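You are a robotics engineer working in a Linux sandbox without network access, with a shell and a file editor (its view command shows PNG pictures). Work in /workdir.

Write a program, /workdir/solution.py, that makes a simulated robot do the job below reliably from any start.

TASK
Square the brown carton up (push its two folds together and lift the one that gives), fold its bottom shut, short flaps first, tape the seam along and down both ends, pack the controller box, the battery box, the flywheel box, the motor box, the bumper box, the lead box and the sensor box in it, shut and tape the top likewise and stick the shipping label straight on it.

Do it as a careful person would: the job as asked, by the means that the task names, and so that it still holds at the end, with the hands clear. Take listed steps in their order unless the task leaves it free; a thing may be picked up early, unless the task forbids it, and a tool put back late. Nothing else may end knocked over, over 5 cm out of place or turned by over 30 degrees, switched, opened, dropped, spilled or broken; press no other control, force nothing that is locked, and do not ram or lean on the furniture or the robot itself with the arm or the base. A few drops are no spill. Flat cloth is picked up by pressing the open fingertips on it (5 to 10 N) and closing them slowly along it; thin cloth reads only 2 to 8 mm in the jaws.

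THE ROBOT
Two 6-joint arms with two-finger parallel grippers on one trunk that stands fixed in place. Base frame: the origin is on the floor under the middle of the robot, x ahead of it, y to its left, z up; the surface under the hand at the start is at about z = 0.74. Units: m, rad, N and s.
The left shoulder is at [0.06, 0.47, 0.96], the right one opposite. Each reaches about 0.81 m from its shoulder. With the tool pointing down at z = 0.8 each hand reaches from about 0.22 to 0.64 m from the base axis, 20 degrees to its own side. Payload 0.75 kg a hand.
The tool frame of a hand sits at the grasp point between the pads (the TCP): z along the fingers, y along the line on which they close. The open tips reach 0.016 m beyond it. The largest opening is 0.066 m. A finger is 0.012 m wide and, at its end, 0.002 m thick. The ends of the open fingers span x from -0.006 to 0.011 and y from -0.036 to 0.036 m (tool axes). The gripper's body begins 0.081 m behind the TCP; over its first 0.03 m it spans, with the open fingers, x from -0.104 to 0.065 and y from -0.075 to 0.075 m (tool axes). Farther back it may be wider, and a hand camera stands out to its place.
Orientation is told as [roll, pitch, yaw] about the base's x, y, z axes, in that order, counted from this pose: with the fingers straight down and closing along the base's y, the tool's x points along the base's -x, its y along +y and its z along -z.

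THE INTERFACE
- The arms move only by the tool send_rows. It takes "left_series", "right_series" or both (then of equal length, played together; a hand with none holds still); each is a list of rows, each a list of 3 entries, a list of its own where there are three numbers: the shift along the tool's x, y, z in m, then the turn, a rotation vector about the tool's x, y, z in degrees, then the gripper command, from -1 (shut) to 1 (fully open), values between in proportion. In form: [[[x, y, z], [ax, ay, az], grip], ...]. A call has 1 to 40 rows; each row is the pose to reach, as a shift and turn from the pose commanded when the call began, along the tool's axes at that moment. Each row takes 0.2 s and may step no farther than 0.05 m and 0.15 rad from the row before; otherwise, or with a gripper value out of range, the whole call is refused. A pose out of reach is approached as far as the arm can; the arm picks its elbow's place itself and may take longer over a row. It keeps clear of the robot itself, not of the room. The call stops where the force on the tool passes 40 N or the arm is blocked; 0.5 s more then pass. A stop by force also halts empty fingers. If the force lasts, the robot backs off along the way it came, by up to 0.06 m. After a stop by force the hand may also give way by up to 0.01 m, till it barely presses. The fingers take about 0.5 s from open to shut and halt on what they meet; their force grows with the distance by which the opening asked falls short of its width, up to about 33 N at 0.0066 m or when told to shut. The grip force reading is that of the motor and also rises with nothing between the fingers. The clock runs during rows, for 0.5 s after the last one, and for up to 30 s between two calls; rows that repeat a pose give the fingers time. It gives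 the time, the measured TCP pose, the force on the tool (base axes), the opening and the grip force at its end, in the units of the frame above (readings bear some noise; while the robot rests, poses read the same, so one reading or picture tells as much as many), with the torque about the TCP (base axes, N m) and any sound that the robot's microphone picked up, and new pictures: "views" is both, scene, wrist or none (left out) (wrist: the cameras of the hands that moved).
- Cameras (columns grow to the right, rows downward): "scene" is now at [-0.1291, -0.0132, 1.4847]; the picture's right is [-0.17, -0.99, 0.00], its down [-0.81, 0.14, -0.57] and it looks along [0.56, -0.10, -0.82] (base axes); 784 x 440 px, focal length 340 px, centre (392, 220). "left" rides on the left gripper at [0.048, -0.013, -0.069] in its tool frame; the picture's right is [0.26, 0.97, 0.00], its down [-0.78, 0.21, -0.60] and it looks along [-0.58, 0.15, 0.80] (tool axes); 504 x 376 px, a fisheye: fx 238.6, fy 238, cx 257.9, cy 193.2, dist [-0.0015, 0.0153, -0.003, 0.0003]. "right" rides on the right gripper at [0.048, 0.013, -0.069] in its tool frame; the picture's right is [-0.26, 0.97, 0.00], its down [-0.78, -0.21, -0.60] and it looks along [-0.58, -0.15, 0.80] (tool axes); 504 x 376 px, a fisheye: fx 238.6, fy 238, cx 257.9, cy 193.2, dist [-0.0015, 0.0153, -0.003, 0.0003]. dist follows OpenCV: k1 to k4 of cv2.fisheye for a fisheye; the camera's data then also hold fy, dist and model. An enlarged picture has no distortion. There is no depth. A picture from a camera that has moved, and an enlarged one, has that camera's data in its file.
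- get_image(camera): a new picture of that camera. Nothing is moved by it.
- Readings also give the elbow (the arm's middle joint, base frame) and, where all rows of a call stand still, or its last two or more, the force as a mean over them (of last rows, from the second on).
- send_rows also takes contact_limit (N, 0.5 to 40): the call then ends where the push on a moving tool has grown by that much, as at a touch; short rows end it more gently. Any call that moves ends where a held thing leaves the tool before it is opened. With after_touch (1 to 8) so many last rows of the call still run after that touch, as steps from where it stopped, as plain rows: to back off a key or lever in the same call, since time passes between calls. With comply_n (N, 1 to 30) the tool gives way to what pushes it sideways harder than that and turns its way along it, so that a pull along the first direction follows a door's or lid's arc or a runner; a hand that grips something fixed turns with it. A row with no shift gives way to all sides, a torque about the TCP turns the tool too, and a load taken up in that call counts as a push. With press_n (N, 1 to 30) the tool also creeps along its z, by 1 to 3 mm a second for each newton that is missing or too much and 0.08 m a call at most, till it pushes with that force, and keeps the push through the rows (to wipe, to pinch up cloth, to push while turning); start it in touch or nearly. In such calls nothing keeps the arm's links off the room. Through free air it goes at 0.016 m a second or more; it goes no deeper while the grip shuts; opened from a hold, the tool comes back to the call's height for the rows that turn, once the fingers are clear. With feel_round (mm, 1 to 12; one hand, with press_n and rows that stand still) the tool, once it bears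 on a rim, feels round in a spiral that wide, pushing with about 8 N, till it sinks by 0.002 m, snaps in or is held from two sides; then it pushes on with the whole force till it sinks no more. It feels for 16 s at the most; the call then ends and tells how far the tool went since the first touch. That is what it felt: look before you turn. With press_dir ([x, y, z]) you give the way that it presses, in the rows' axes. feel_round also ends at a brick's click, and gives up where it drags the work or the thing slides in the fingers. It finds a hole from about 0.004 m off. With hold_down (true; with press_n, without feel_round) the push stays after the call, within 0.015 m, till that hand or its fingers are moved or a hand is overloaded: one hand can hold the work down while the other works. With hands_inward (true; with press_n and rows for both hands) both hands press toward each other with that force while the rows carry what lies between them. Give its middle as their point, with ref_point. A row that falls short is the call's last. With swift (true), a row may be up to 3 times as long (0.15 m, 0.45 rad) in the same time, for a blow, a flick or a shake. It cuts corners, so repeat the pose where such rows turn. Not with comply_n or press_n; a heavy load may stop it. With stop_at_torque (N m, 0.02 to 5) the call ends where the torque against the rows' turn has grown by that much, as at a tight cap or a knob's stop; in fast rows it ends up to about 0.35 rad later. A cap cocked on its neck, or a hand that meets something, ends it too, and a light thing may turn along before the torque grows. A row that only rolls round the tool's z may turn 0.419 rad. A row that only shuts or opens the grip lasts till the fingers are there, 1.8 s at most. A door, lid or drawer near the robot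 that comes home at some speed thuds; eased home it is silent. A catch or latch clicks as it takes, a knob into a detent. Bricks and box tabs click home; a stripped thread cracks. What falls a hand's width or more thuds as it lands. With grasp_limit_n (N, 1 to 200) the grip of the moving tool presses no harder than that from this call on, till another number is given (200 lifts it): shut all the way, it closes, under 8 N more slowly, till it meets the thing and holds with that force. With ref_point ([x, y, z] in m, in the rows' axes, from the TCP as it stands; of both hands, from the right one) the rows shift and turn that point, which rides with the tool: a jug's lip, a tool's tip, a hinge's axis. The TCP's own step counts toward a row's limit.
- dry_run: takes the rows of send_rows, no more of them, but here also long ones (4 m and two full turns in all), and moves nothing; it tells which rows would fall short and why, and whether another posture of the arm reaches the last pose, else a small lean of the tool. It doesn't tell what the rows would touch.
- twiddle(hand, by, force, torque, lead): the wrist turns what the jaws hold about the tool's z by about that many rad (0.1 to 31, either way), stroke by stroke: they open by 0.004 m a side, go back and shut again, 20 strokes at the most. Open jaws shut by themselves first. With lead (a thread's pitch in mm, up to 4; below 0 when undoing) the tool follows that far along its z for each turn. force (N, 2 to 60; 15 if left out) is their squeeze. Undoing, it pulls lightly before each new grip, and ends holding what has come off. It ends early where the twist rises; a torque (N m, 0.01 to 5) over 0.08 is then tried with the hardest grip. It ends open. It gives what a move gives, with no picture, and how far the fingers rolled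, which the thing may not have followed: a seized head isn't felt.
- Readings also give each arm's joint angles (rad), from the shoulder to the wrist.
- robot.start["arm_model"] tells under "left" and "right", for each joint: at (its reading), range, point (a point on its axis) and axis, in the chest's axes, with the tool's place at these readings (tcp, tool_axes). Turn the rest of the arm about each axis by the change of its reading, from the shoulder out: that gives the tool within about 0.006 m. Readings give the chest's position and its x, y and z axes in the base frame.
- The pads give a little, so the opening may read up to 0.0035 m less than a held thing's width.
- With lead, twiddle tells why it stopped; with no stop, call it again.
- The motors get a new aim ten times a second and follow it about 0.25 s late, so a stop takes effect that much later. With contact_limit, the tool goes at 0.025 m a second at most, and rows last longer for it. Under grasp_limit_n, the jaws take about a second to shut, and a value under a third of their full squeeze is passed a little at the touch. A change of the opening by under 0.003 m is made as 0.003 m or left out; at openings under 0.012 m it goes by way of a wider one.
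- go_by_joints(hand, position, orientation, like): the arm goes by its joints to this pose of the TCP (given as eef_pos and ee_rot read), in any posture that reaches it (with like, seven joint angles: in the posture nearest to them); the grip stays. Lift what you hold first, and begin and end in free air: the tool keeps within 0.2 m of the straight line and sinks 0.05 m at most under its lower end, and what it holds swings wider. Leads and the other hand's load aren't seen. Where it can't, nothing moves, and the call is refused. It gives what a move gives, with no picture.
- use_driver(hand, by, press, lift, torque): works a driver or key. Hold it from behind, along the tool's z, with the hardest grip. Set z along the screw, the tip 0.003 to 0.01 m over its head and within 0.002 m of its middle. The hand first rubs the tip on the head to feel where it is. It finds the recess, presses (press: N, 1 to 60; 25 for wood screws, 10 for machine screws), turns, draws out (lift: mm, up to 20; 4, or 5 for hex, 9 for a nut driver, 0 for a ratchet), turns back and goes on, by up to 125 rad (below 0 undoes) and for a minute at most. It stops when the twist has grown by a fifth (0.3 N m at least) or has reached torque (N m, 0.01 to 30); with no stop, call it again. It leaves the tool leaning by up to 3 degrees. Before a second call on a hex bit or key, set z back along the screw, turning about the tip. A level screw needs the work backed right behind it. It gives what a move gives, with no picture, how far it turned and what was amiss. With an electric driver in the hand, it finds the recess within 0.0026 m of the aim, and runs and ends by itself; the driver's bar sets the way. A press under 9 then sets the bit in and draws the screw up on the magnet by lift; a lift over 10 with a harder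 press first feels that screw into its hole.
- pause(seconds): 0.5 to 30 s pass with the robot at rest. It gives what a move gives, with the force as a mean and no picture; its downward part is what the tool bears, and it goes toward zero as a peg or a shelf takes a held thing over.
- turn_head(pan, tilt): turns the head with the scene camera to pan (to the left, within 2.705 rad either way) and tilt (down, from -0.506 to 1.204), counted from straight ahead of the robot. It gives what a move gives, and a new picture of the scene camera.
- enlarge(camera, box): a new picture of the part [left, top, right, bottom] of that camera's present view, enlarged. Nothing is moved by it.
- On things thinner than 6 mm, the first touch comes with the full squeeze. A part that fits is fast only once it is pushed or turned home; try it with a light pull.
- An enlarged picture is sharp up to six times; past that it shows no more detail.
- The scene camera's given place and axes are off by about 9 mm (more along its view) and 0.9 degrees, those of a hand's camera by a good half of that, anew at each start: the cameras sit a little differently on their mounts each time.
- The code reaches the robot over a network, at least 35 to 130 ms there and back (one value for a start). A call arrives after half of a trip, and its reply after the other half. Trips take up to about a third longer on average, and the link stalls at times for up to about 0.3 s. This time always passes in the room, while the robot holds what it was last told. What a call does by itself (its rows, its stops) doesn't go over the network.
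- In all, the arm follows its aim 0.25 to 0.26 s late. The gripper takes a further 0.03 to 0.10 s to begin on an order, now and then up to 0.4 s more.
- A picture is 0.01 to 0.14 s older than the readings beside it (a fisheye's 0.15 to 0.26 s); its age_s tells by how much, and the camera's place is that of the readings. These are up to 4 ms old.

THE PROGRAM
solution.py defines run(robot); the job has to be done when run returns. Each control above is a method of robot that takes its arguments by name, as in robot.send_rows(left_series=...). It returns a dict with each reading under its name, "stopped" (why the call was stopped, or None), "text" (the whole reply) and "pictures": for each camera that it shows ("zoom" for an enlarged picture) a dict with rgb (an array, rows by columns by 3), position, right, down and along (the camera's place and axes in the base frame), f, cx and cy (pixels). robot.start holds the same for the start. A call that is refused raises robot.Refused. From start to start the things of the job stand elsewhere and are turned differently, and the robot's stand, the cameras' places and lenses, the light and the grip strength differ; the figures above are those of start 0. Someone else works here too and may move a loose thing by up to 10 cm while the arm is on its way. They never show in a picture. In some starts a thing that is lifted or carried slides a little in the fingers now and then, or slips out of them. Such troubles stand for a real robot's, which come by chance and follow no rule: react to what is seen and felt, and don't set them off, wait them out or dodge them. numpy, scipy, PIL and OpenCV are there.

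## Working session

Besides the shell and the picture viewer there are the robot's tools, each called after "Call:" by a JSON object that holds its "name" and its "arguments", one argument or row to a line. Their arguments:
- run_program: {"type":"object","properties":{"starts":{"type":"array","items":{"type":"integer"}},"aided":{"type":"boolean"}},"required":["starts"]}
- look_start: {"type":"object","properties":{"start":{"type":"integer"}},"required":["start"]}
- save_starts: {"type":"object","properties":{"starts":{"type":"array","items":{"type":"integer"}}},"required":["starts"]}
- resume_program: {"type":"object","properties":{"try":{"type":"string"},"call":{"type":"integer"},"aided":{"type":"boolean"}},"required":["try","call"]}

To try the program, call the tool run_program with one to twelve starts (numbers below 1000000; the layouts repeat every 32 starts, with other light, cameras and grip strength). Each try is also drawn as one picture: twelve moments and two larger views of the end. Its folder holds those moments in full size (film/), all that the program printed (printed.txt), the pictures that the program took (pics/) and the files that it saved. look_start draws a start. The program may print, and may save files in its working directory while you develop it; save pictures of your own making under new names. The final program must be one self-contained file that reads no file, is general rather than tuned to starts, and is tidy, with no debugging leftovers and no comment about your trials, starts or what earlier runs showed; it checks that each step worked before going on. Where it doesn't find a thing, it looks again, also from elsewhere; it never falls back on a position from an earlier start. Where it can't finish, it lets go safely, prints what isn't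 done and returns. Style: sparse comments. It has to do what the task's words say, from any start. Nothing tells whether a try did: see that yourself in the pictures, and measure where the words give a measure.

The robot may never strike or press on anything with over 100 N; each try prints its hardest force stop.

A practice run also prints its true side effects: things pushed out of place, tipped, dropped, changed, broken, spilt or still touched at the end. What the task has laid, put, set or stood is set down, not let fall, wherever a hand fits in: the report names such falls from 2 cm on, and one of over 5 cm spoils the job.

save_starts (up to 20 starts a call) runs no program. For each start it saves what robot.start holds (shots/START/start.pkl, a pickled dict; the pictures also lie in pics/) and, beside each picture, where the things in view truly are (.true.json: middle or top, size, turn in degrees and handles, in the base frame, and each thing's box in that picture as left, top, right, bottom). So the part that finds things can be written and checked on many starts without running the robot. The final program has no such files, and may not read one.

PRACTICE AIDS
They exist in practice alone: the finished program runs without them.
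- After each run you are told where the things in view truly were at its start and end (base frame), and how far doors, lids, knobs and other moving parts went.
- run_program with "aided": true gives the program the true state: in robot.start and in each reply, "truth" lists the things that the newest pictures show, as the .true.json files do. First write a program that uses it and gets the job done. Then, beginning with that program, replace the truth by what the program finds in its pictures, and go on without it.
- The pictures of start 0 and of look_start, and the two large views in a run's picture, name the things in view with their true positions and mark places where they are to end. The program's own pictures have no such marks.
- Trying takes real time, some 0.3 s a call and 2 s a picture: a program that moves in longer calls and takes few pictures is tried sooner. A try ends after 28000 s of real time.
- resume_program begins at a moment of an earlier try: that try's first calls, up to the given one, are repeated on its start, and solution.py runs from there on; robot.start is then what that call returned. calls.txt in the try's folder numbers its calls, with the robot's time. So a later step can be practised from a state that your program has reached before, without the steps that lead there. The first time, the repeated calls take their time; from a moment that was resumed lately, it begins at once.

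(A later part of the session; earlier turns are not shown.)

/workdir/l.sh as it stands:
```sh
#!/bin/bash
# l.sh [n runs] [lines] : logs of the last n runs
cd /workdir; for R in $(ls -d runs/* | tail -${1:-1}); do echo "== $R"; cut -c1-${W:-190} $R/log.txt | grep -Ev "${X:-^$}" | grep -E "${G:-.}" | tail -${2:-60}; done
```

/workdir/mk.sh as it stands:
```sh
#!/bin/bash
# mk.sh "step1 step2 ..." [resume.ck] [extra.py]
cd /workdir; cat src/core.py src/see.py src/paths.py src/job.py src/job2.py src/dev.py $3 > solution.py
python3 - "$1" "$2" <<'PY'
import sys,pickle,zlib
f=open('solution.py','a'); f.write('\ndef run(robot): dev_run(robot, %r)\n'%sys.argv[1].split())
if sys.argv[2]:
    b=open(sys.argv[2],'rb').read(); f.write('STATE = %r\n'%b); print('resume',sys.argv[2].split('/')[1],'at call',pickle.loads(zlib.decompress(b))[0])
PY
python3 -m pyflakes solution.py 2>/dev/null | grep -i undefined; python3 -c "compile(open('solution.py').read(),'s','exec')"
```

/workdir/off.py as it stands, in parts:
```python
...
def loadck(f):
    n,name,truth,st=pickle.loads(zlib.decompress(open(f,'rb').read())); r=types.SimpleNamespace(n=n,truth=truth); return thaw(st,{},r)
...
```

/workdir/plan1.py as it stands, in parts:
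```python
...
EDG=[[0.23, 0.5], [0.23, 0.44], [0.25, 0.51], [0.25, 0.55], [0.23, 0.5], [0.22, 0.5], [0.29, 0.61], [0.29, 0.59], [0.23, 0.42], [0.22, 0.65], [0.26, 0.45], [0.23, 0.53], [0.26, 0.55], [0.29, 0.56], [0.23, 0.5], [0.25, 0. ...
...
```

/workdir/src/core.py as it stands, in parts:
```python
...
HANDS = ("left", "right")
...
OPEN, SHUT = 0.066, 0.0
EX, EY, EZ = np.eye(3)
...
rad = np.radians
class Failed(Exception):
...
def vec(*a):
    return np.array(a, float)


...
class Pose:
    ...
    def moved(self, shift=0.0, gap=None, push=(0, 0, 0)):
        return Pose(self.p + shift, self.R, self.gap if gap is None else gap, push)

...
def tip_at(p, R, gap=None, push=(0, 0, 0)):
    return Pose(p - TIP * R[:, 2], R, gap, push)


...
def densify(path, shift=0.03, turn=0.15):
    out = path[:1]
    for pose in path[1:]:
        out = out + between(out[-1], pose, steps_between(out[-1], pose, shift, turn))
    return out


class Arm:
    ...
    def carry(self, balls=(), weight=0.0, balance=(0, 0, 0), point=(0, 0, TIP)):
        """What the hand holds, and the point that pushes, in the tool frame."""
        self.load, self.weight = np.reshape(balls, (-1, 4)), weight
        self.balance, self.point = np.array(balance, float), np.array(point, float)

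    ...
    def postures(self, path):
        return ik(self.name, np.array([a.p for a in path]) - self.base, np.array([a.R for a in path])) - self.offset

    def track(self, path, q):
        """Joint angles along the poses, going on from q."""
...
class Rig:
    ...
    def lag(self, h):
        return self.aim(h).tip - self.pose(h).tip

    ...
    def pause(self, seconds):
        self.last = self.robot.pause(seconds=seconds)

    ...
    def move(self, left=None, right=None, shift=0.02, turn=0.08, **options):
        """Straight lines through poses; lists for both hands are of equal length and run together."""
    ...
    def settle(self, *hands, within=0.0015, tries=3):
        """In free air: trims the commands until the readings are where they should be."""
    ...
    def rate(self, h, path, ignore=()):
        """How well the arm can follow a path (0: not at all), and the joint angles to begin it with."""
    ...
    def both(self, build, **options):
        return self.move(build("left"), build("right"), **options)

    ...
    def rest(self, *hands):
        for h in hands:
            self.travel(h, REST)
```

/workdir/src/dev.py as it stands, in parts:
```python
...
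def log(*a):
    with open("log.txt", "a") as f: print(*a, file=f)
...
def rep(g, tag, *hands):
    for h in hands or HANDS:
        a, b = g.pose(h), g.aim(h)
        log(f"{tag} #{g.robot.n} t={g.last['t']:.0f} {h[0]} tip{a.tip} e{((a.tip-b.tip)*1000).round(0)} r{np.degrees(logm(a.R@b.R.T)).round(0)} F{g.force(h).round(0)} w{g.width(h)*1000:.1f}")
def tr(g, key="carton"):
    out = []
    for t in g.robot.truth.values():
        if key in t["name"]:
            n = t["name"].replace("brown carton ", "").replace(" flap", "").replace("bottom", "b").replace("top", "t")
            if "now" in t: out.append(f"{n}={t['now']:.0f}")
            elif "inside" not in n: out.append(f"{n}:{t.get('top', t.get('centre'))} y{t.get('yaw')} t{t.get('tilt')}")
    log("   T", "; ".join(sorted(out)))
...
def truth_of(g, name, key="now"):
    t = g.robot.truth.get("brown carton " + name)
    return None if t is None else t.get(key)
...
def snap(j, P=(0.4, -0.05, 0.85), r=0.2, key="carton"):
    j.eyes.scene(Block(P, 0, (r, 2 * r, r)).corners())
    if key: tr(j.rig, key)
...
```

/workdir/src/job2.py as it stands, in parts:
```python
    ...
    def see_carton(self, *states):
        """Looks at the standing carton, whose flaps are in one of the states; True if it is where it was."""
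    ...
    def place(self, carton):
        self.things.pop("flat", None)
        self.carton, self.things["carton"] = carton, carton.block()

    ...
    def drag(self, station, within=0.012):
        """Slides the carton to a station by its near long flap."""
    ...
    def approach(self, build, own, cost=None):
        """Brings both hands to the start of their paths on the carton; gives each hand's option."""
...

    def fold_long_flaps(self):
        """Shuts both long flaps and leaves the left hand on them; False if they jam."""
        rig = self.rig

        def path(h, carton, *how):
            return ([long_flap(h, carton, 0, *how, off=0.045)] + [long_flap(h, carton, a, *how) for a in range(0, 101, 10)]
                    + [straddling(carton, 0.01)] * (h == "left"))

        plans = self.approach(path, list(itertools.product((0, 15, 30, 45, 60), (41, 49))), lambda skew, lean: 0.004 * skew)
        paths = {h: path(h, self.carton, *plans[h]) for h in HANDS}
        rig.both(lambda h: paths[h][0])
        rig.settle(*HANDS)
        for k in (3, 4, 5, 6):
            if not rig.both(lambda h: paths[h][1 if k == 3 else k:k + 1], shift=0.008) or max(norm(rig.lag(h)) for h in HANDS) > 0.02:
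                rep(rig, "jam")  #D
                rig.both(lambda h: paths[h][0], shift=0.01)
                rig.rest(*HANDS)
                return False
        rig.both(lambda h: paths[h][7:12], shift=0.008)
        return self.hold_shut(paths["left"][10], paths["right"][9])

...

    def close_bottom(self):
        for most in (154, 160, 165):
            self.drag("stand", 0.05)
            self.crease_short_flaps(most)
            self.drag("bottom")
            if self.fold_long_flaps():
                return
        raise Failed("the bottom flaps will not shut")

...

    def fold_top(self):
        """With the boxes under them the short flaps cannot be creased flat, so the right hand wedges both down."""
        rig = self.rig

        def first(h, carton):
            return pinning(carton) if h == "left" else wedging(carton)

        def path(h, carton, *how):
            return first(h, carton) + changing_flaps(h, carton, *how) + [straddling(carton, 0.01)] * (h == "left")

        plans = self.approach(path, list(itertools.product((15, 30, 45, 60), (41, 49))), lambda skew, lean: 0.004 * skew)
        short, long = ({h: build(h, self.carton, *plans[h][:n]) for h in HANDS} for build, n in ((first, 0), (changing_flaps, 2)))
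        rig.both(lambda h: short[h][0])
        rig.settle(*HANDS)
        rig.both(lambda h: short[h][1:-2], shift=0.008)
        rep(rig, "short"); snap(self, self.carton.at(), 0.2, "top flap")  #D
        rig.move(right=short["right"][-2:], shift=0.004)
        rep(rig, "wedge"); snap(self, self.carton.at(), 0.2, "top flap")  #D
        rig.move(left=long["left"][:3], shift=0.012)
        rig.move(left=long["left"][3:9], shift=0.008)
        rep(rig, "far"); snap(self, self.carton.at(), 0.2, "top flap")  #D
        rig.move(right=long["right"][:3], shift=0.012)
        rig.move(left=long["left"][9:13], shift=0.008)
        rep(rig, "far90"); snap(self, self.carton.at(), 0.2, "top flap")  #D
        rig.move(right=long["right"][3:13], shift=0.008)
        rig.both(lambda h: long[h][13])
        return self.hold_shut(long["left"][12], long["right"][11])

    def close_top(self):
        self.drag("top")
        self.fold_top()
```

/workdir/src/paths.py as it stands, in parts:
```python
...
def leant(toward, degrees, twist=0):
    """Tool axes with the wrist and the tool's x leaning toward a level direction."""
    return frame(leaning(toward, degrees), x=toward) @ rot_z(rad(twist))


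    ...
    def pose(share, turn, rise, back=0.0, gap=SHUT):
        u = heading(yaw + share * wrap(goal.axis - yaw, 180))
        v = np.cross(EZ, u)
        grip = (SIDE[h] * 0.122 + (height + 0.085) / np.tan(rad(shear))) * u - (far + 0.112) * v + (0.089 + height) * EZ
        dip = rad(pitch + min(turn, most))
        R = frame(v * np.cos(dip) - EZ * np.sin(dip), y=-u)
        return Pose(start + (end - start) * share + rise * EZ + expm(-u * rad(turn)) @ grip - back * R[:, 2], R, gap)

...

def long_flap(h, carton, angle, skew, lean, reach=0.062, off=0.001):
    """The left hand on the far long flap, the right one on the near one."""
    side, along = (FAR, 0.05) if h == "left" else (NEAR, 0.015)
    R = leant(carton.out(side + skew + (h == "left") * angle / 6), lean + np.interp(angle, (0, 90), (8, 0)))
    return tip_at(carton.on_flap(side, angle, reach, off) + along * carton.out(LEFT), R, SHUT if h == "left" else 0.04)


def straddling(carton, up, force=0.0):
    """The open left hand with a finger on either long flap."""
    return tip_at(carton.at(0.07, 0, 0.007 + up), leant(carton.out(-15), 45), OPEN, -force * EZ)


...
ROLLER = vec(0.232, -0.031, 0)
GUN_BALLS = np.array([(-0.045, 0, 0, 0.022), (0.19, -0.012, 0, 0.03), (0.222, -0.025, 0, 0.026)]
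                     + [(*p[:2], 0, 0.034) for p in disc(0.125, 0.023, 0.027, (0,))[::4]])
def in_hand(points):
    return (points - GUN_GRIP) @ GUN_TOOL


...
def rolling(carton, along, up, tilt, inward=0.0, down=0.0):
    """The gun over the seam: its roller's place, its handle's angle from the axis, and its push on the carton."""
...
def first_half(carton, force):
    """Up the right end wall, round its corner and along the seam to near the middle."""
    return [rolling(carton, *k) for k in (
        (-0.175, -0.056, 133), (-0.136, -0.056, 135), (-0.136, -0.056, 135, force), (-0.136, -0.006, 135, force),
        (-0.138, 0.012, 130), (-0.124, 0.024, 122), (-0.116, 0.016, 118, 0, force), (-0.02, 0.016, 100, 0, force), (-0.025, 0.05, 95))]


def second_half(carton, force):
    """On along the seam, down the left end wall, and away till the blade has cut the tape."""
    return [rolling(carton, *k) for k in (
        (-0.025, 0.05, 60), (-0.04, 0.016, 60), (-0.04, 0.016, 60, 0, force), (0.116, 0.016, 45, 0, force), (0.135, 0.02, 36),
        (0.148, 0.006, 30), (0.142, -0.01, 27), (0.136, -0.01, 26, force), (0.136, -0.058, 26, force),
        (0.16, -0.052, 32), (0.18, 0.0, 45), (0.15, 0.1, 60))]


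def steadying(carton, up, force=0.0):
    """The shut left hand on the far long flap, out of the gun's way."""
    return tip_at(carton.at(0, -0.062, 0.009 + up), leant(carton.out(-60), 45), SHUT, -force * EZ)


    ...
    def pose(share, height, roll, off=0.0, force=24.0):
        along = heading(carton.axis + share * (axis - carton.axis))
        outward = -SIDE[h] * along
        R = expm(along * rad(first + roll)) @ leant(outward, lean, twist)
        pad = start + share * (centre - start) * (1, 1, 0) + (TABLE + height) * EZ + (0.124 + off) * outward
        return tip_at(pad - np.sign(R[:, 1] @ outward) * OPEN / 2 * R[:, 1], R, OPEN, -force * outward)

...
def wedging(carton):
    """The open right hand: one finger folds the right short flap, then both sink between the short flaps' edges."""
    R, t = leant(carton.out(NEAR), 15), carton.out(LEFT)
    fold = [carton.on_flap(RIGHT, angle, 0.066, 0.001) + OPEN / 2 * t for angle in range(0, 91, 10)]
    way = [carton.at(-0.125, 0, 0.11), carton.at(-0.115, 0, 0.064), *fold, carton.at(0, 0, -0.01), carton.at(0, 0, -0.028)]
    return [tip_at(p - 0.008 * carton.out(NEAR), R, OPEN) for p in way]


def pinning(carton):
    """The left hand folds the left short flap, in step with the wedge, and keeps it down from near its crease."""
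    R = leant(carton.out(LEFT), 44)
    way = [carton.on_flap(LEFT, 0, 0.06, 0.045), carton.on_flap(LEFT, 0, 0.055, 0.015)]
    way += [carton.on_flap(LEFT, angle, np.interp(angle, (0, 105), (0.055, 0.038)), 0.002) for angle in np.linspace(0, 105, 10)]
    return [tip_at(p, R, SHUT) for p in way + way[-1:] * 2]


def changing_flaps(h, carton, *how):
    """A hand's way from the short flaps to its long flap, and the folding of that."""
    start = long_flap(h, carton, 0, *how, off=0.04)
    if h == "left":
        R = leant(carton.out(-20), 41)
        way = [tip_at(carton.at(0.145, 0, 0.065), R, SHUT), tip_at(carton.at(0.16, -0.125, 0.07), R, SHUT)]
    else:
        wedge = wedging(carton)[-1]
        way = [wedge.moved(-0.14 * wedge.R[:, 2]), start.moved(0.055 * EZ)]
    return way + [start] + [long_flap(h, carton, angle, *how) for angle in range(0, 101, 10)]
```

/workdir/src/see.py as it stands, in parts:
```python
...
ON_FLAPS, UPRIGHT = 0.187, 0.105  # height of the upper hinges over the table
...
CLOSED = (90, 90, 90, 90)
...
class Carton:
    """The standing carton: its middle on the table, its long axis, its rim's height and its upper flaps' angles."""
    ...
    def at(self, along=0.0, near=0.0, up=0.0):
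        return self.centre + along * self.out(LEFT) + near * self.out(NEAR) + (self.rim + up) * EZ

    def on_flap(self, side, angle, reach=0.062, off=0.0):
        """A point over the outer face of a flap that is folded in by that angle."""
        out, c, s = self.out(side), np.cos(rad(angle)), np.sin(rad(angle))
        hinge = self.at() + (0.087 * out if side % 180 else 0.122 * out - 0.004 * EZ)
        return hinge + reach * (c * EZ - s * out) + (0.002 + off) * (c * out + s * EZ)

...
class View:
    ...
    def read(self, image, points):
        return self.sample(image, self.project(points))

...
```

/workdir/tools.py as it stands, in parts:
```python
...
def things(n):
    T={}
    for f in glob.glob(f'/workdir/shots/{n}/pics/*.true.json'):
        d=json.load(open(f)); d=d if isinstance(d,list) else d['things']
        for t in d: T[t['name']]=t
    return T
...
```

View /workdir/pics/m.png

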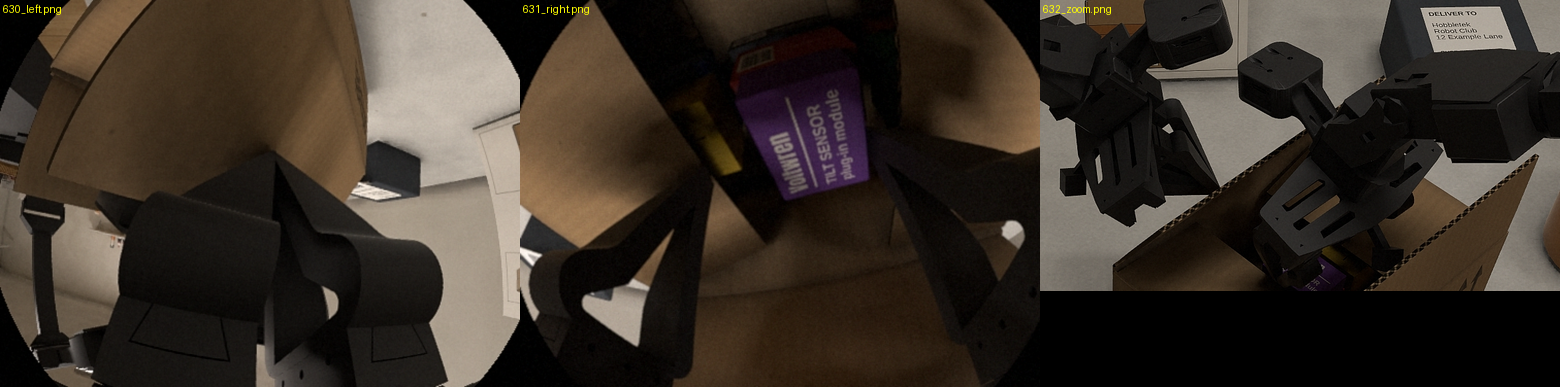

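```bash
cd /workdir && python3 - <<'E'
import re
s=open('src/job2.py').read()
a=s.index("    def fold_long_flaps(self):"); b=s.index("    def close_bottom(self):")
s=s[:a]+'''    def turn_flaps(self, plans, first, last):
        """Folds long flaps, with each soft arm led ahead by as much as it trails; False if one jams."""
        rig, carton = self.rig, self.carton
        for angle in np.linspace(first, last, 1 + int(round((last - first) / 9))):
            inward = {h: long_flap(h, carton, angle, *how, off=-1).p - long_flap(h, carton, angle, *how, off=0).p for h, how in plans.items()}
            lead = {h: max(rig.lag(h) @ inward[h], 0) for h in plans}
            log(f"  flap {angle:.0f} lead", {h: round(k * 1000) for h, k in lead.items()}, truth_of(rig, "front top flap" if carton.rim == UPRIGHT else "front bottom flap"), truth_of(rig, "back top flap" if carton.rim == UPRIGHT else "back bottom flap"))  #D
            if max(lead.values()) > 0.033 or not rig.move(**{h: long_flap(h, carton, angle, *plans[h], off=-lead[h]) for h in plans}, shift=0.006):
                return False
        return True

    def let_go(self):
        """Takes both hands off the flaps, up and outward."""
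        rig = self.rig
        rig.both(lambda h: [rig.pose(h).moved(k * (0.5 * EZ - rig.pose(h).R[:, 2])) for k in (0.005, 0.07)], shift=0.01)
        rig.rest(*HANDS)
        return False

    def fold_long_flaps(self):
        """Shuts both long flaps and leaves the left hand on them; False if they jam."""
        rig = self.rig

        def path(h, carton, *how):
            return ([long_flap(h, carton, 0, *how, off=0.045)] + [long_flap(h, carton, a, *how, off=-0.02) for a in range(0, 91, 15)]
                    + [straddling(carton, 0.01)] * (h == "left"))

        plans = self.approach(path, list(itertools.product((0, 15, 30, 45, 60), (41, 49))), lambda skew, lean: 0.004 * skew)
        rig.both(lambda h: long_flap(h, self.carton, 0, *plans[h], off=0.02))
        rig.settle(*HANDS)
        return self.hold_shut(plans) if self.turn_flaps(plans, 0, 90) else self.let_go()

    def hold_shut(self, plans):
        """The left hand takes over both long flaps, and the right one leaves."""
        rig = self.rig
        rep(rig, "long"); tr(rig, "flap")  #D
        rig.pause(6)
        rig.move(left=[long_flap("left", self.carton, 90, *plans["left"], off=0.005), straddling(self.carton, 0.01)], shift=0.008)
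        rig.move(left=straddling(self.carton, 0, 12), shift=0.004)
        rig.move(right=[long_flap("right", self.carton, 90, *plans["right"], off=k) for k in (0.012, 0.09)])
        self.place(Carton(self.carton.centre, self.carton.axis, self.carton.rim, CLOSED))
        rig.rest("right")
        rep(rig, "hold", "left")  #D
        self.see_carton(CLOSED, (87, 50, 87, 90), (70, 20, 70, 20))
        return self.carton.angles == CLOSED or self.let_go()

'''+s[b:]
a=s.index("    def fold_top(self):")
s=s[:a]+'''    def fold_top(self):
        """With the boxes under them the short flaps cannot be creased flat, so the right hand wedges both down."""
        rig = self.rig

        def first(h, carton):
            return pinning(carton) if h == "left" else wedging(carton)

        def path(h, carton, *how):
            return (first(h, carton) + changing_flaps(h, carton, *how) + [long_flap(h, carton, a, *how, off=-0.02) for a in range(0, 91, 15)]
                    + [straddling(carton, 0.01)] * (h == "left"))

        plans = self.approach(path, list(itertools.product((15, 30, 45, 60), (41, 49))), lambda skew, lean: 0.004 * skew)
        short = {h: first(h, self.carton) for h in HANDS}
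        rig.both(lambda h: short[h][0])
        rig.settle(*HANDS)
        if not (rig.both(lambda h: short[h][1:-2], shift=0.008) and rig.move(right=short["right"][-2:], shift=0.004)) or rig.lag("right")[2] < -0.016:
            return self.let_go()
        rep(rig, "wedge"); snap(self, self.carton.at(), 0.2, "top flap")  #D
        far, near = ({h: plans[h]} for h in HANDS)
        rig.move(left=changing_flaps("left", self.carton, *plans["left"]), shift=0.012)
        if not self.turn_flaps(far, 0, 56):
            return self.let_go()
        rep(rig, "far"); snap(self, self.carton.at(), 0.2, "top flap")  #D
        rig.move(right=changing_flaps("right", self.carton, *plans["right"]), shift=0.012)
        return self.hold_shut(plans) if self.turn_flaps(far, 63, 90) and self.turn_flaps(near, 0, 90) else self.let_go()

    def close_top(self):
        for _ in range(3):
            self.drag("top")
            if self.fold_long_flaps() if self.carton.angles[0] > 80 else self.fold_top():
                return
            self.see_carton((0, 0, 0, 0), (60, 0, 60, 0), (70, 10, 70, 10), (87, 0, 87, 45), (87, 45, 87, 45))
        raise Failed("the top flaps will not shut")
'''
open('src/job2.py','w').write(s)
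s=open('src/paths.py').read()
s=s.replace('''    """A hand's way from the short flaps to its long flap, and the folding of that."""
    start = long_flap(h, carton, 0, *how, off=0.04)''','''    """A hand's way from the short flaps to its long flap."""
    start = long_flap(h, carton, 0, *how, off=0.03)''').replace("    return way + [start] + [long_flap(h, carton, angle, *how) for angle in range(0, 101, 10)]","    return way + [start]")
s=s.replace("def long_flap(h, carton, angle, skew, lean, reach=0.062, off=0.001):","def long_flap(h, carton, angle, skew, lean, off=0.001):").replace("return tip_at(carton.on_flap(side, angle, reach, off) + along","return tip_at(carton.on_flap(side, angle, 0.064, off) + along")
open('src/paths.py','w').write(s)
E
./mk.sh "drag_top close_top tape" runs/078_start0/drag_top.ck
```

```text
resume 078_start0 at call 549
```

Call:
{"name": "resume_program", "arguments": {
  "try": "078_start0",
  "call": 549,
  "aided": true
}}

```text
start 0: the program ran to its end; ended at 1311 s after 68 calls; force stops 1, the hardest at 40 N; side effects: sp carton front top is still touched; sp gun is still touched; sp carton back top is still touched; picture: runs/079_start0/film.png
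truly, at the start (base frame, m): controller box middle [0.504, 0.351, 0.752], turned -90.0 degrees; brown carton inside top [0.357, -0.026, 0.828], turned -94.0 degrees; battery box middle [0.346, 0.275, 0.756], turned 169.0 degrees; flywheel box middle [0.573, -0.086, 0.75], turned 89.0 degrees; motor box middle [0.469, 0.225, 0.759], turned -131.0 degrees; bumper box middle [0.613, 0.326, 0.754], turned -10.0 degrees; lead box middle [0.589, -0.2, 0.753], turned 131.0 degrees; sensor box middle [0.63, 0.07, 0.751], turned 156.0 degrees; shipping label middle [0.682, -0.331, 0.815], turned -88.0 degrees; brown carton front bottom flap middle [0.308, -0.022, 0.742], turned to 0.0 degrees (shut 90.0, open 0.0); brown carton back bottom flap middle [0.295, -0.191, 0.752], turned to 0.0 degrees (shut 90.0, open 0.0); brown carton left bottom flap middle [0.315, 0.013, 0.749], turned to 0.0 degrees (shut 90.0, open 0.0); brown carton back wall middle [0.388, -0.199, 0.752], turned to 178.0 degrees (shut 90.0, open 0.0); brown carton left wall middle [0.404, 0.006, 0.749], turned to 2.0 degrees (shut 90.0, open 0.0); brown carton left top flap middle [0.494, -0.001, 0.749], turned to 0.0 degrees (shut 90.0, open 0.0); brown carton front top flap middle [0.495, -0.037, 0.742], turned to 0.0 degrees (shut 90.0, open 0.0)
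truly, at the end (base frame, m): brown carton middle [0.422, -0.066, 0.792], turned -50.0 degrees; shipping label middle [0.681, -0.331, 0.815], turned -88.0 degrees; brown carton front top flap middle [0.39, -0.093, 0.857], turned to 71.2 degrees (shut 90.0, open 0.0); brown carton left top flap middle [0.307, -0.064, 0.84], turned to 89.4 degrees (shut 90.0, open 0.0); red tape gun middle [0.485, -0.241, 0.975], turned -76.0 degrees; brown carton back top flap middle [0.326, -0.155, 0.846], turned to 85.9 degrees (shut 90.0, open 0.0); brown carton right top flap middle [0.407, -0.186, 0.839], turned to 89.6 degrees (shut 90.0, open 0.0); brown carton left wall middle [0.278, -0.032, 0.792], turned to 88.0 degrees (shut 90.0, open 0.0); brown carton back wall middle [0.293, -0.183, 0.792], turned to 92.0 degrees (shut 90.0, open 0.0); brown carton right bottom flap middle [0.407, -0.186, 0.745], turned to 89.7 degrees (shut 90.0, open 0.0); brown carton right wall middle [0.436, -0.218, 0.792], turned to 88.0 degrees (shut 90.0, open 0.0); label feeder middle [0.707, -0.33, 0.777], turned -88.0 degrees
truly, parts that move: brown carton front bottom flap turns from 90 (shut) to 0 (open) degrees: 0 at the start, 0 to 90.1 on the way, 90 at the end; brown carton back bottom flap turns from 90 (shut) to 0 (open) degrees: 0 at the start, 0 to 0 on the way, 0 at the end; brown carton left bottom flap turns from 90 (shut) to 0 (open) degrees: 0 at the start, 0 to 89.8 on the way, 89.7 at the end; brown carton back wall turns from 90 (shut) to 0 (open) degrees: 178 at the start, 92 to 178 on the way, 92 at the end; brown carton left wall turns from 90 (shut) to 0 (open) degrees: 2 at the start, 2 to 88 on the way, 88 at the end; brown carton left top flap turns from 90 (shut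) to 0 (open) degrees: 0 at the start, 0 to 102.3 on the way, 89.4 at the end; brown carton front top flap turns from 90 (shut) to 0 (open) degrees: 0 at the start, -0.6 to 90.3 on the way, 71.2 at the end; brown carton back top flap turns from 90 (shut) to 0 (open) degrees: -0.3 at the start, -1.2 to 90.3 on the way, 85.9 at the end
```

```bash
cd /workdir && W=170 X="carton \[" ./l.sh 1 75
```

```text
== runs/079_start0
agree 1.68 {'left': (45, 41), 'right': (15, 49)}
wedge #561 t=1203 l tip[ 0.371 -0.085  0.845] e[ 2. -1. 10.] r[-1. -1. -0.] F[1. 0. 5.] w0.0
wedge #561 t=1203 r tip[ 0.431 -0.144  0.819] e[ 1. -2.  2.] r[-0. -1. -0.] F[2. 1. 2.] w64.7
   T back t=0; front t=-1; left t=99; right t=104
  flap 0 lead {'left': 2} -0.6 0.1
  flap 9 lead {'left': 4} 1.2 0.1
  flap 19 lead {'left': 9} 6.0 0.1
  flap 28 lead {'left': 16} 12.3 0.1
  flap 37 lead {'left': 20} 23.9 0.1
  flap 47 lead {'left': 19} 37.1 0.1
  flap 56 lead {'left': 16} 50.9 0.1
far #570 t=1218 l tip[ 0.426 -0.084  0.881] e[14.  8. 12.] r[-0. -1.  2.] F[-0.  8. 16.] w0.0
far #570 t=1218 r tip[ 0.43  -0.144  0.816] e[-1. -2. -1.] r[-0. -0.  0.] F[ 0. -1.  0.] w65.3
   T back t=0; front t=56; left t=102; right t=104
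  flap 63 lead {'left': 13} 57.1 0.1
  flap 72 lead {'left': 14} 61.7 0.1
  flap 81 lead {'left': 15} 74.1 0.1
  flap 90 lead {'left': 14} 86.8 0.1
  flap 0 lead {'right': 2} 90.3 0.1
  flap 9 lead {'right': 2} 90.3 12.4
  flap 18 lead {'right': 2} 90.3 20.1
  flap 27 lead {'right': 1} 90.3 28.0
  flap 36 lead {'right': 1} 90.3 35.4
  flap 45 lead {'right': 1} 90.3 43.0
  flap 54 lead {'right': 2} 90.3 51.2
  flap 63 lead {'right': 3} 90.3 59.8
  flap 72 lead {'right': 3} 90.3 68.9
  flap 81 lead {'right': 4} 90.3 77.1
  flap 90 lead {'right': 5} 90.3 85.1
long #587 t=1240 l tip[ 0.415 -0.095  0.852] e[ 6. -1. 19.] r[-1. -1.  1.] F[-1.  2. 13.] w0.0
long #587 t=1240 r tip[ 0.4   -0.146  0.852] e[ 3.  5. 10.] r[ 1. -1.  0.] F[-2. -2.  9.] w39.8
   T back b=90; back t=90; front b=90; front t=90; left b=90; left t=90; right b=90; right t=90
hold #592 t=1257 l tip[ 0.381 -0.09   0.852] e[2. 4. 0.] r[-0. -0.  0.] F[ 1.  2. 21.] w66.0
CK close_top #593 t=1257
   gun share 0.88 (array([8., 1.]), 2)
gun #602 t=1270 r tip[ 0.423 -0.435  0.753] e[ 4. -0.  1.] r[ 0. -0. -0.] F[-2. -1.  2.] w21.8
   #611 send_rows STOP stopped in row 2 (right hand): the force on the tool passed its limit at 40 N (the readings are from after the stop); th
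  #611 aim[-185.  -13.  -22.] read[-185.  -13.  -22.] true[-180.   -3.   -2.] psi137 F[5. 2. 2.] w22.5  []
  #612 aim[-125.    0.  -56.] read[-130.  -10.  -26.] true[-135.   -2.  -19.] psi133 F[-8.  1.  9.] w21.8  []
  #613 aim[-125.    0.   -6.] read[-127.    3.   -8.] true[-134.    3.   -5.] psi132 F[-4.  0. -7.] w21.8  ['heard: rip']
  #614 aim[-138.    0.   12.] read[-143.    2.   14.] true[-150.    5.   19.] psi128 F[-0.  0. -6.] w21.8  []
  #615 aim[-124.    0.   24.] read[-129.    3.   23.] true[-133.    5.   31.] psi120 F[-4. -4. -4.] w21.8  []
  #616 aim[-116.   -0.    5.] read[-129.   11.  -13.] true[-133.    9.   -5.] psi114 F[-6. -3. -4.] w21.8  []
  #617 aim[-20.   0.   5.] read[-40.  11. -14.] true[-81.  11. -13.] psi84 F[-6. -3. -5.] w25.2 rip ['heard: rip, rip']
FAIL   File "solution.py", line 1714, in tape
    self.roll_tape(8)
    ~~~~~~~~~~~~~~^^^
  File "solution.py", line 1702, in roll_tape
    rig.move(left=[straddling(carton, 0.02), steadying(carton, 0.015), steadying(carton, 0)], shift=0.01)
    ~~~~~~~~^^^^^^^^^^^^^^^^^^^^^^^^^^^^^^^^^^^^^^^^^^^^^^^^^^^^^^^^^^^^^^^^^^^^^^^^^^^^^^^^^^^^^^^^^^^^^
  File "solution.py", line 350, in move
    raise Failed(f"the {h} hand cannot reach {np.round(path[-1].p, 3)}")
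<run_path>.Failed: the left hand cannot reach [ 0.46  -0.098  0.865]
```

```bash
cd /workdir && python3 - <<'E'
exec(open('off.py').read())
names=set()
for n in range(16):
    T=things(n); names|=set(T)
    t=T.get('shipping label'); g=T.get('red tape gun')
    print(n,t and (t['centre'][:2],t['yaw']), g and (g['handles'][0][:2],g['yaw']), EDG[n], [(k,v.get('centre',v.get('top'))[:2]) for k,v in T.items() if not('box' in k or 'carton' in k or k in('shipping label','red tape gun','label feeder'))])
E
```

```text
0 ([0.682, -0.331], -88.0) None [0.23, 0.5] []
1 ([0.673, -0.392], -104.0) None [0.23, 0.44] []
2 ([0.675, -0.374], -58.0) None [0.25, 0.51] []
3 ([0.668, -0.286], -66.0) None [0.25, 0.55] []
4 ([0.696, -0.303], -105.0) None [0.23, 0.5] []
5 ([0.653, -0.381], -88.0) None [0.22, 0.5] []
6 ([0.72, -0.287], -95.0) None [0.29, 0.61] []
7 ([0.717, -0.24], -90.0) None [0.29, 0.59] []
8 ([0.748, -0.349], -96.0) None [0.23, 0.42] []
9 ([0.706, -0.189], -83.0) None [0.22, 0.65] []
10 ([0.708, -0.419], -99.0) None [0.26, 0.45] []
11 ([0.667, -0.29], -90.0) None [0.23, 0.53] []
12 ([0.668, -0.261], -90.0) None [0.26, 0.55] []
13 ([0.741, -0.263], -118.0) None [0.29, 0.56] []
14 ([0.734, -0.302], -80.0) None [0.23, 0.5] []
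15 ([0.667, -0.29], -90.0) None [0.25, 0.55] []
```

View /workdir/start0/pics/000_scene.png

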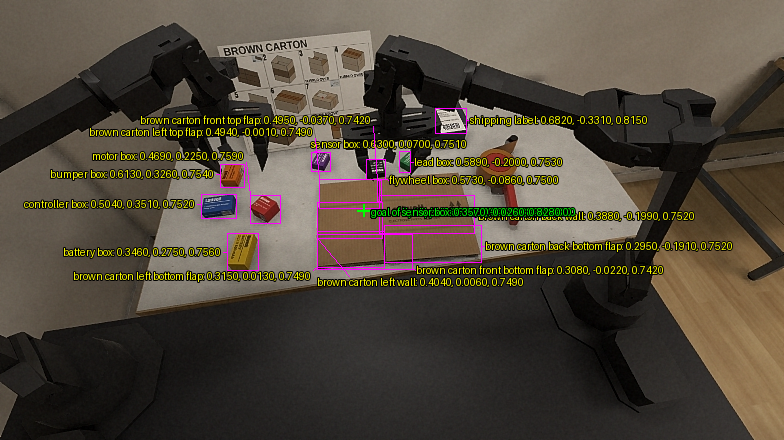

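```bash
cd /workdir && cat > /tmp/s1.py <<'E'
exec(open('off.py').read())
j=loadck('runs/079_start0/close_top.ck'); g=j.rig
for h in HANDS:
    g.arm[h].offset*=0; g.arm[h].base*=0
for k in list(g.things):
    if k not in('deck','mast'): del g.things[k]
def gun(on):
    if on: g.arm["right"].carry(np.c_[in_hand(GUN_BALLS[:, :3]), GUN_BALLS[:, 3]], 4.5, in_hand(vec(0.11, 0.012, 0)), in_hand(ROLLER)); g.arm['right'].gap=.022
    else: g.arm['right'].carry()
for axis in (105,112,118,124,130,136):
  for x in (.36,.38,.40,.42):
    out=[]
    for y in (-.06,-.09,-.12,-.15,-.18):
        c=Carton((x,y),axis,UPRIGHT); gun(1)
        a,qa=g.rate('right',first_half(c,8),('left',)); b,qb=g.rate('right',second_half(c,8),('left',)); gun(0)
        l,_=g.rate('left',[straddling(c,0),straddling(c,.02),steadying(c,.015),steadying(c,0)],('right',))
        w,_=g.rate('right',wedging(c),('left',)); p,_=g.rate('left',pinning(c),('right',))
        sg=lambda q:'' if q is None else '+-'[int(q[4]<0)]
        out.append(f"{a:.1f}{sg(qa):1}{b:.1f}{sg(qb):1}{l:.1f} {min(w,p):.1f}")
    print(axis,x,f"xr{x+.304*np.cos(rad(axis-180)):.2f}",' | '.join(out))
E
python3 /tmp/s1.py
```

```text
105 0.36 xr0.44 0.0 0.0 0.0 1.8 | 0.0 0.0 0.0 1.8 | 0.0 0.0 0.0 1.8 | 0.0 0.0 0.0 1.8 | 0.0 0.0 0.0 1.8
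105 0.38 xr0.46 0.0 0.0 0.0 1.8 | 0.0 0.0 0.0 1.8 | 0.0 0.0 0.0 1.8 | 0.0 0.0 0.0 1.8 | 0.0 0.0 0.0 1.9
105 0.4 xr0.48 0.0 0.0 0.0 1.9 | 0.0 0.0 0.0 1.8 | 0.0 0.0 0.0 1.8 | 0.0 0.0 0.0 1.9 | 0.0 0.0 0.0 1.9
105 0.42 xr0.50 0.0 0.0 0.0 1.9 | 0.0 0.0 0.0 1.9 | 0.0 0.0 0.0 1.9 | 0.0 0.0 0.0 1.9 | 0.0 0.0 0.0 1.9
112 0.36 xr0.47 0.0 0.0 1.7 1.7 | 0.0 0.0 0.0 1.7 | 0.0 0.0 0.0 1.7 | 0.0 0.0 0.0 1.7 | 0.0 0.0 0.0 1.8
112 0.38 xr0.49 0.0 0.0 0.0 1.7 | 0.0 0.0 0.0 1.7 | 0.0 0.0 0.0 1.7 | 0.0 0.0 0.0 1.8 | 0.0 0.0 0.0 1.8
112 0.4 xr0.51 0.0 0.0 0.0 1.8 | 0.0 0.0 0.0 1.8 | 0.0 0.0 0.0 1.8 | 0.0 0.0 0.0 1.8 | 0.0 0.0 0.0 1.8
112 0.42 xr0.53 0.0 0.0 0.0 1.8 | 0.0 0.0 0.0 1.8 | 0.0 0.0 0.0 1.8 | 0.0 0.0 0.0 1.8 | 0.0 0.0 0.0 1.8
118 0.36 xr0.50 0.0 0.0 1.8 0.0 | 0.0 0.0 1.7 0.0 | 0.0 0.0 0.0 0.0 | 0.0 0.0 0.0 1.7 | 0.0 1.8+0.0 1.8
118 0.38 xr0.52 0.0 0.0 1.7 0.0 | 0.0 0.0 0.0 0.0 | 0.0 0.0 0.0 1.6 | 0.0 0.0 0.0 1.7 | 0.0 1.8+0.0 1.8
118 0.4 xr0.54 0.0 0.0 0.0 0.0 | 0.0 0.0 0.0 0.0 | 0.0 0.0 0.0 1.7 | 0.0 0.0 0.0 1.8 | 0.0 1.8+0.0 1.8
118 0.42 xr0.56 0.0 0.0 0.0 1.7 | 0.0 0.0 0.0 1.7 | 0.0 0.0 0.0 1.7 | 0.0 0.0 0.0 1.8 | 0.0 1.8+0.0 1.8
124 0.36 xr0.53 0.0 0.0 1.7 0.0 | 0.0 0.0 1.7 1.6 | 0.0 0.0 1.6 1.7 | 0.0 1.8+0.0 1.8 | 1.7-1.8+0.0 1.8
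124 0.38 xr0.55 0.0 0.0 1.7 0.0 | 0.0 0.0 1.7 0.0 | 0.0 0.0 0.0 1.7 | 0.0 1.8+0.0 1.8 | 1.8-1.8+0.0 1.8
124 0.4 xr0.57 0.0 0.0 1.7 0.0 | 0.0 0.0 0.0 0.0 | 0.0 0.0 0.0 1.7 | 1.6-1.8+0.0 1.8 | 1.8-1.8+0.0 1.8
124 0.42 xr0.59 0.0 0.0 1.6 0.0 | 0.0 0.0 0.0 0.0 | 0.0 0.0 0.0 1.7 | 1.7-1.8+0.0 1.8 | 1.8-1.8+0.0 1.8
130 0.36 xr0.56 0.0 0.0 0.0 1.8 | 0.0 1.5+0.0 1.8 | 1.6-1.7+1.6 1.8 | 1.8-1.8+1.6 1.8 | 1.9+1.8+0.0 1.9
130 0.38 xr0.58 0.0 0.0 0.0 1.7 | 0.0 1.6+1.6 1.8 | 1.7-1.8+1.6 1.8 | 1.8-1.8+0.0 1.8 | 1.9+1.8+0.0 1.9
130 0.4 xr0.60 0.0 0.0 1.7 1.7 | 1.7-1.7+1.6 1.7 | 1.8-1.8+1.5 1.8 | 1.9+1.8+0.0 1.8 | 1.9+1.8+0.0 1.9
130 0.42 xr0.62 0.0 0.0 1.7 1.7 | 1.7-1.7+1.6 1.7 | 1.8-1.8+0.0 1.8 | 1.9+1.8+0.0 1.8 | 1.9+1.8+0.0 1.9
136 0.36 xr0.58 1.7-0.0 0.0 1.8 | 1.8-0.0 0.0 1.8 | 1.9+0.0 1.7 1.9 | 1.9+0.0 1.8 1.9 | 1.9+0.0 1.7 1.9
136 0.38 xr0.60 1.7-1.7+0.0 1.8 | 1.8-1.8+0.0 1.8 | 1.9+1.8+1.7 1.9 | 1.9+1.8+1.7 1.9 | 1.9+1.8+0.0 1.9
136 0.4 xr0.62 1.8-1.7+0.0 1.8 | 1.9+1.8+1.7 1.8 | 1.9+1.8+1.7 1.9 | 1.9+1.8+1.6 1.9 | 1.9+1.8+0.0 1.9
136 0.42 xr0.64 1.8-1.7+0.0 1.8 | 1.9+1.8+1.7 1.8 | 1.9+1.8+1.6 1.8 | 1.9+1.8+0.0 1.9 | 1.9+1.8+0.0 1.9
```

```bash
cd /workdir && cat > /tmp/s2.py <<'E'
exec(open('/tmp/s1.py').read().split("for axis")[0])
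def stroke(c,f=8):
    return [rolling(c,*k) for k in ((-0.16,-0.03,130),(-0.136,-0.056,133),(-0.136,-0.056,133,f),(-0.136,-0.006,133,f),(-0.138,0.012,128),(-0.124,0.024,120),(-0.116,0.016,115,0,f),(-0.02,0.016,80,0,f),(0.116,0.016,45,0,f),(0.135,0.02,36),(0.148,0.006,30),(0.142,-0.01,27),(0.136,-0.01,26,f),(0.136,-0.058,26,f),(0.16,-0.052,32),(0.18,0,45),(0.15,0.1,60))]
def steady(c,up,d,lean,al): return tip_at(c.at(al,-0.062,0.009+up),leant(c.out(d),lean),SHUT)
def strad(c,up,d,lean): return tip_at(c.at(.07,0,0.007+up),leant(c.out(d),lean),OPEN)
for rim in (UPRIGHT,ON_FLAPS):
 for axis in (126,131,136,141):
  for x in (.34,.36,.38,.40):
    out=[]
    for y in (-.12,-.15,-.18,-.21):
        c=Carton((x,y),axis,rim); gun(1); P=stroke(c)
        a,qa=g.rate('right',P,('left',)); w4=0 if qa is None else np.abs(g.arm['right'].track(densify(P),qa)[:,4]).min(); gun(0)
        l=max((g.rate('left',[strad(c,0,-15,l0),strad(c,.02,-15,l0),steady(c,.015,d,lean,al),steady(c,0,d,lean,al)],('right',))[0],d,lean,al,l0) for d in(-45,-60) for lean,l0 in((45,45),(55,52)) for al in (0,.04))
        out.append(f"{a:.1f}/{w4:.2f} {l[0]:.1f}{l[1:4] if l[0] else '':15}" if 0 else f"{a:.1f}/{w4:.2f} {l[0]:.1f} {l[1]},{l[2]},{l[3]*100:.0f}")
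    print(rim,axis,x,f"xr{x+.304*np.cos(rad(axis-180)):.2f}",' | '.join(out))
E
python3 /tmp/s2.py
```

```text
0.105 126 0.34 xr0.52 0.0/0.00 1.7 -45,45,4 | 0.0/0.00 1.7 -45,45,4 | 0.0/0.00 1.8 -45,45,4 | 0.0/0.00 1.8 -45,45,4
0.105 126 0.36 xr0.54 0.0/0.00 1.7 -45,45,4 | 0.0/0.00 1.8 -45,45,4 | 0.0/0.00 1.8 -45,45,4 | 0.0/0.00 1.8 -45,45,4
0.105 126 0.38 xr0.56 0.0/0.00 1.8 -45,45,4 | 0.0/0.00 1.8 -45,45,4 | 0.0/0.00 1.8 -45,45,4 | 0.0/0.00 1.8 -45,45,4
0.105 126 0.4 xr0.58 0.0/0.00 1.8 -45,45,4 | 0.0/0.00 1.8 -45,45,4 | 0.0/0.00 1.8 -45,45,4 | 0.0/0.00 1.6 -45,55,4
0.105 131 0.34 xr0.54 0.0/0.00 1.6 -60,45,0 | 0.0/0.00 1.8 -45,45,4 | 0.0/0.00 1.8 -45,45,4 | 0.0/0.00 1.9 -45,45,4
0.105 131 0.36 xr0.56 0.0/0.00 1.7 -45,45,4 | 0.0/0.00 1.8 -45,45,4 | 0.0/0.00 1.8 -45,45,4 | 0.0/0.00 1.8 -45,45,4
0.105 131 0.38 xr0.58 0.0/0.00 1.7 -45,45,4 | 0.0/0.00 1.8 -45,45,4 | 0.0/0.00 1.8 -45,45,4 | 0.0/0.00 1.8 -45,45,4
0.105 131 0.4 xr0.60 0.0/0.00 1.7 -45,45,4 | 0.0/0.00 1.8 -45,45,4 | 0.0/0.00 1.8 -45,45,4 | 0.0/0.00 1.8 -45,45,4
0.105 136 0.34 xr0.56 0.0/0.00 1.7 -60,45,4 | 0.0/0.00 1.8 -45,45,0 | 0.0/0.00 1.8 -45,45,0 | 0.0/0.00 1.9 -45,45,4
0.105 136 0.36 xr0.58 0.0/0.00 1.7 -60,45,4 | 0.0/0.00 1.8 -45,45,4 | 0.0/0.00 1.8 -45,45,4 | 0.0/0.00 1.9 -45,45,4
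0.105 136 0.38 xr0.60 0.0/0.00 1.7 -45,45,0 | 0.0/0.00 1.8 -45,45,4 | 0.0/0.00 1.8 -45,45,4 | 0.0/0.00 1.9 -45,45,4
0.105 136 0.4 xr0.62 0.0/0.00 1.7 -45,45,4 | 0.0/0.00 1.8 -45,45,4 | 0.0/0.00 1.9 -45,45,4 | 0.0/0.00 1.8 -45,45,4
0.105 141 0.34 xr0.58 0.0/0.00 1.7 -60,45,0 | 0.0/0.00 1.8 -45,45,0 | 0.0/0.00 1.9 -45,45,0 | 0.0/0.00 1.9 -60,45,4
0.105 141 0.36 xr0.60 0.0/0.00 1.8 -45,45,0 | 0.0/0.00 1.8 -45,45,0 | 0.0/0.00 1.9 -45,45,0 | 0.0/0.00 1.9 -45,45,4
0.105 141 0.38 xr0.62 0.0/0.00 1.8 -45,45,0 | 0.0/0.00 1.8 -45,45,0 | 0.0/0.00 1.9 -60,45,4 | 0.0/0.00 1.9 -45,45,4
0.105 141 0.4 xr0.64 0.0/0.00 1.8 -45,45,0 | 0.0/0.00 1.8 -45,45,0 | 0.0/0.00 1.9 -45,45,4 | 0.0/0.00 1.9 -45,45,4
0.187 126 0.34 xr0.52 0.0/0.00 1.9 -45,45,4 | 0.0/0.00 1.9 -45,45,4 | 0.0/0.00 1.9 -45,45,4 | 0.0/0.00 1.9 -45,45,4
0.187 126 0.36 xr0.54 0.0/0.00 1.9 -45,45,4 | 0.0/0.00 1.9 -45,45,4 | 0.0/0.00 1.9 -45,45,4 | 0.0/0.00 1.9 -45,55,4
0.187 126 0.38 xr0.56 0.0/0.00 1.9 -45,45,4 | 0.0/0.00 1.9 -45,45,4 | 0.0/0.00 1.9 -45,45,4 | 0.0/0.00 1.8 -45,55,4
0.187 126 0.4 xr0.58 0.0/0.00 1.9 -45,45,4 | 0.0/0.00 1.9 -45,45,4 | 0.0/0.00 1.8 -45,55,4 | 0.0/0.00 1.8 -45,55,4
0.187 131 0.34 xr0.54 0.0/0.00 1.9 -45,45,4 | 0.0/0.00 1.9 -45,45,4 | 0.0/0.00 1.9 -45,45,4 | 0.0/0.00 1.9 -45,45,4
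0.187 131 0.36 xr0.56 0.0/0.00 1.9 -45,45,4 | 0.0/0.00 1.9 -45,45,4 | 0.0/0.00 1.9 -45,45,4 | 0.0/0.00 1.9 -45,45,4
0.187 131 0.38 xr0.58 0.0/0.00 1.9 -45,45,4 | 0.0/0.00 1.9 -45,45,4 | 0.0/0.00 1.9 -45,45,4 | 0.0/0.00 1.9 -45,55,4
0.187 131 0.4 xr0.60 0.0/0.00 1.9 -45,45,4 | 0.0/0.00 1.9 -45,45,4 | 0.0/0.00 1.9 -45,45,4 | 0.0/0.00 1.9 -45,55,4
0.187 136 0.34 xr0.56 0.0/0.00 1.9 -45,45,4 | 0.0/0.00 1.9 -45,45,4 | 0.0/0.00 1.9 -45,45,4 | 0.0/0.00 1.9 -45,45,4
0.187 136 0.36 xr0.58 0.0/0.00 1.9 -45,45,4 | 0.0/0.00 1.9 -45,45,4 | 0.0/0.00 1.9 -45,45,4 | 0.0/0.00 1.9 -45,45,4
0.187 136 0.38 xr0.60 0.0/0.00 1.9 -45,45,4 | 0.0/0.00 1.9 -45,45,4 | 0.0/0.00 1.9 -45,45,4 | 0.0/0.00 1.9 -45,45,4
0.187 136 0.4 xr0.62 0.0/0.00 1.9 -45,45,4 | 0.0/0.00 1.9 -45,45,4 | 0.0/0.00 1.9 -45,45,4 | 0.0/0.00 1.9 -45,55,4
0.187 141 0.34 xr0.58 0.0/0.00 1.9 -45,45,4 | 0.0/0.00 1.9 -45,45,4 | 0.0/0.00 1.9 -45,45,4 | 0.0/0.00 1.9 -45,45,4
0.187 141 0.36 xr0.60 0.0/0.00 1.9 -45,45,4 | 0.0/0.00 1.9 -45,45,4 | 0.0/0.00 1.9 -45,45,4 | 0.0/0.00 1.9 -45,45,4
0.187 141 0.38 xr0.62 0.0/0.00 1.9 -45,45,4 | 0.0/0.00 1.9 -45,45,4 | 0.0/0.00 1.9 -45,45,4 | 0.0/0.00 1.9 -45,45,4
0.187 141 0.4 xr0.64 0.0/0.00 1.9 -45,45,4 | 0.0/0.00 1.9 -45,45,4 | 0.0/0.00 1.9 -45,45,4 | 0.0/0.00 1.9 -45,55,4
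```

```bash
cd /workdir && cat > /tmp/s3.py <<'E'
exec(open('/tmp/s1.py').read().split("for axis")[0])
np.set_printoptions(precision=0,suppress=True,linewidth=200)
gun(1); A=g.arm['right']
for (x,y,axis,rim) in ((.385,-.13,132,ON_FLAPS),(.37,-.16,129,UPRIGHT),(.37,-.19,127,UPRIGHT)):
    c=Carton((x,y),axis,rim); f,s=first_half(c,8),second_half(c,8); print(x,y,axis,rim)
    for name,P,b in(('1st-',f,1),('2nd+',s,0)):
        Q=A.track(P,A.postures(P[:1])[b,0]); print(name,*[np.degrees(Q[k]) for k in ((1,3,6,7,8) if b else (0,3,8,11))], why(g,'right',P).split('|')[b])
E
python3 /tmp/s3.py
```

```text
0.385 -0.13 132 0.187
1st- [  -6.   28.   87. -108.  -67.  -57.] [  -5.   23.   85. -110.  -69.  -49.] [   3.    9.   90. -121.  -58.  -48.] [  29.   -7.  103. -151.  -35.  -24.] [  33.   -8.   94. -165.  -42.  -13.]  m0.18(j3@18/19) el1.37 w0.61@16 c108@3
2nd+ [  66.   -3.   93.  -49.   52. -153.] [  91.   23.   74.  -66.   74. -141.] [  96.   43.   67.  -77.   82. -140.] [  87.   20.   52.  -53.   80. -154.] m0.36(j5@28/29) el0.90 w0.79@3 c47@20 
0.37 -0.16 129 0.105
1st- [ -11.   31.   99. -102.  -65.  -74.] [ -10.   24.  100. -104.  -66.  -67.] [  -2.    8.  108. -110.  -52.  -68.] [  27.  -10.  122. -133.  -22.  -44.] [  31.  -14.  115. -159.  -26.  -19.]  m0.28(j3@18/19) el1.60 w0.38@16 c26@2
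2nd+ [  68.   -6.  112.  -62.   47. -133.] [  92.   25.   88.  -70.   72. -124.] [  97.   49.   73.  -77.   83. -127.] [  89.   14.   77.  -58.   72. -136.] m0.36(j1@18/29) el1.17 w0.72@3 c12@18 
0.37 -0.19 127 0.105
1st- [ -16.   31.  101. -103.  -67.  -75.] [ -15.   24.  101. -105.  -68.  -68.] [  -8.    7.  110. -111.  -55.  -70.] [  22.  -13.  125. -130.  -24.  -48.] [  27.  -17.  118. -155.  -28.  -24.]  m0.34(j3@18/19) el1.63 w0.41@16 c26@2
2nd+ [  66.  -10.  116.  -63.   47. -132.] [  91.   21.   93.  -70.   73. -122.] [  96.   46.   79.  -76.   83. -124.] [  88.   10.   83.  -59.   72. -133.] m0.42(j1@18/29) el1.29 w0.72@3 c12@18 
```

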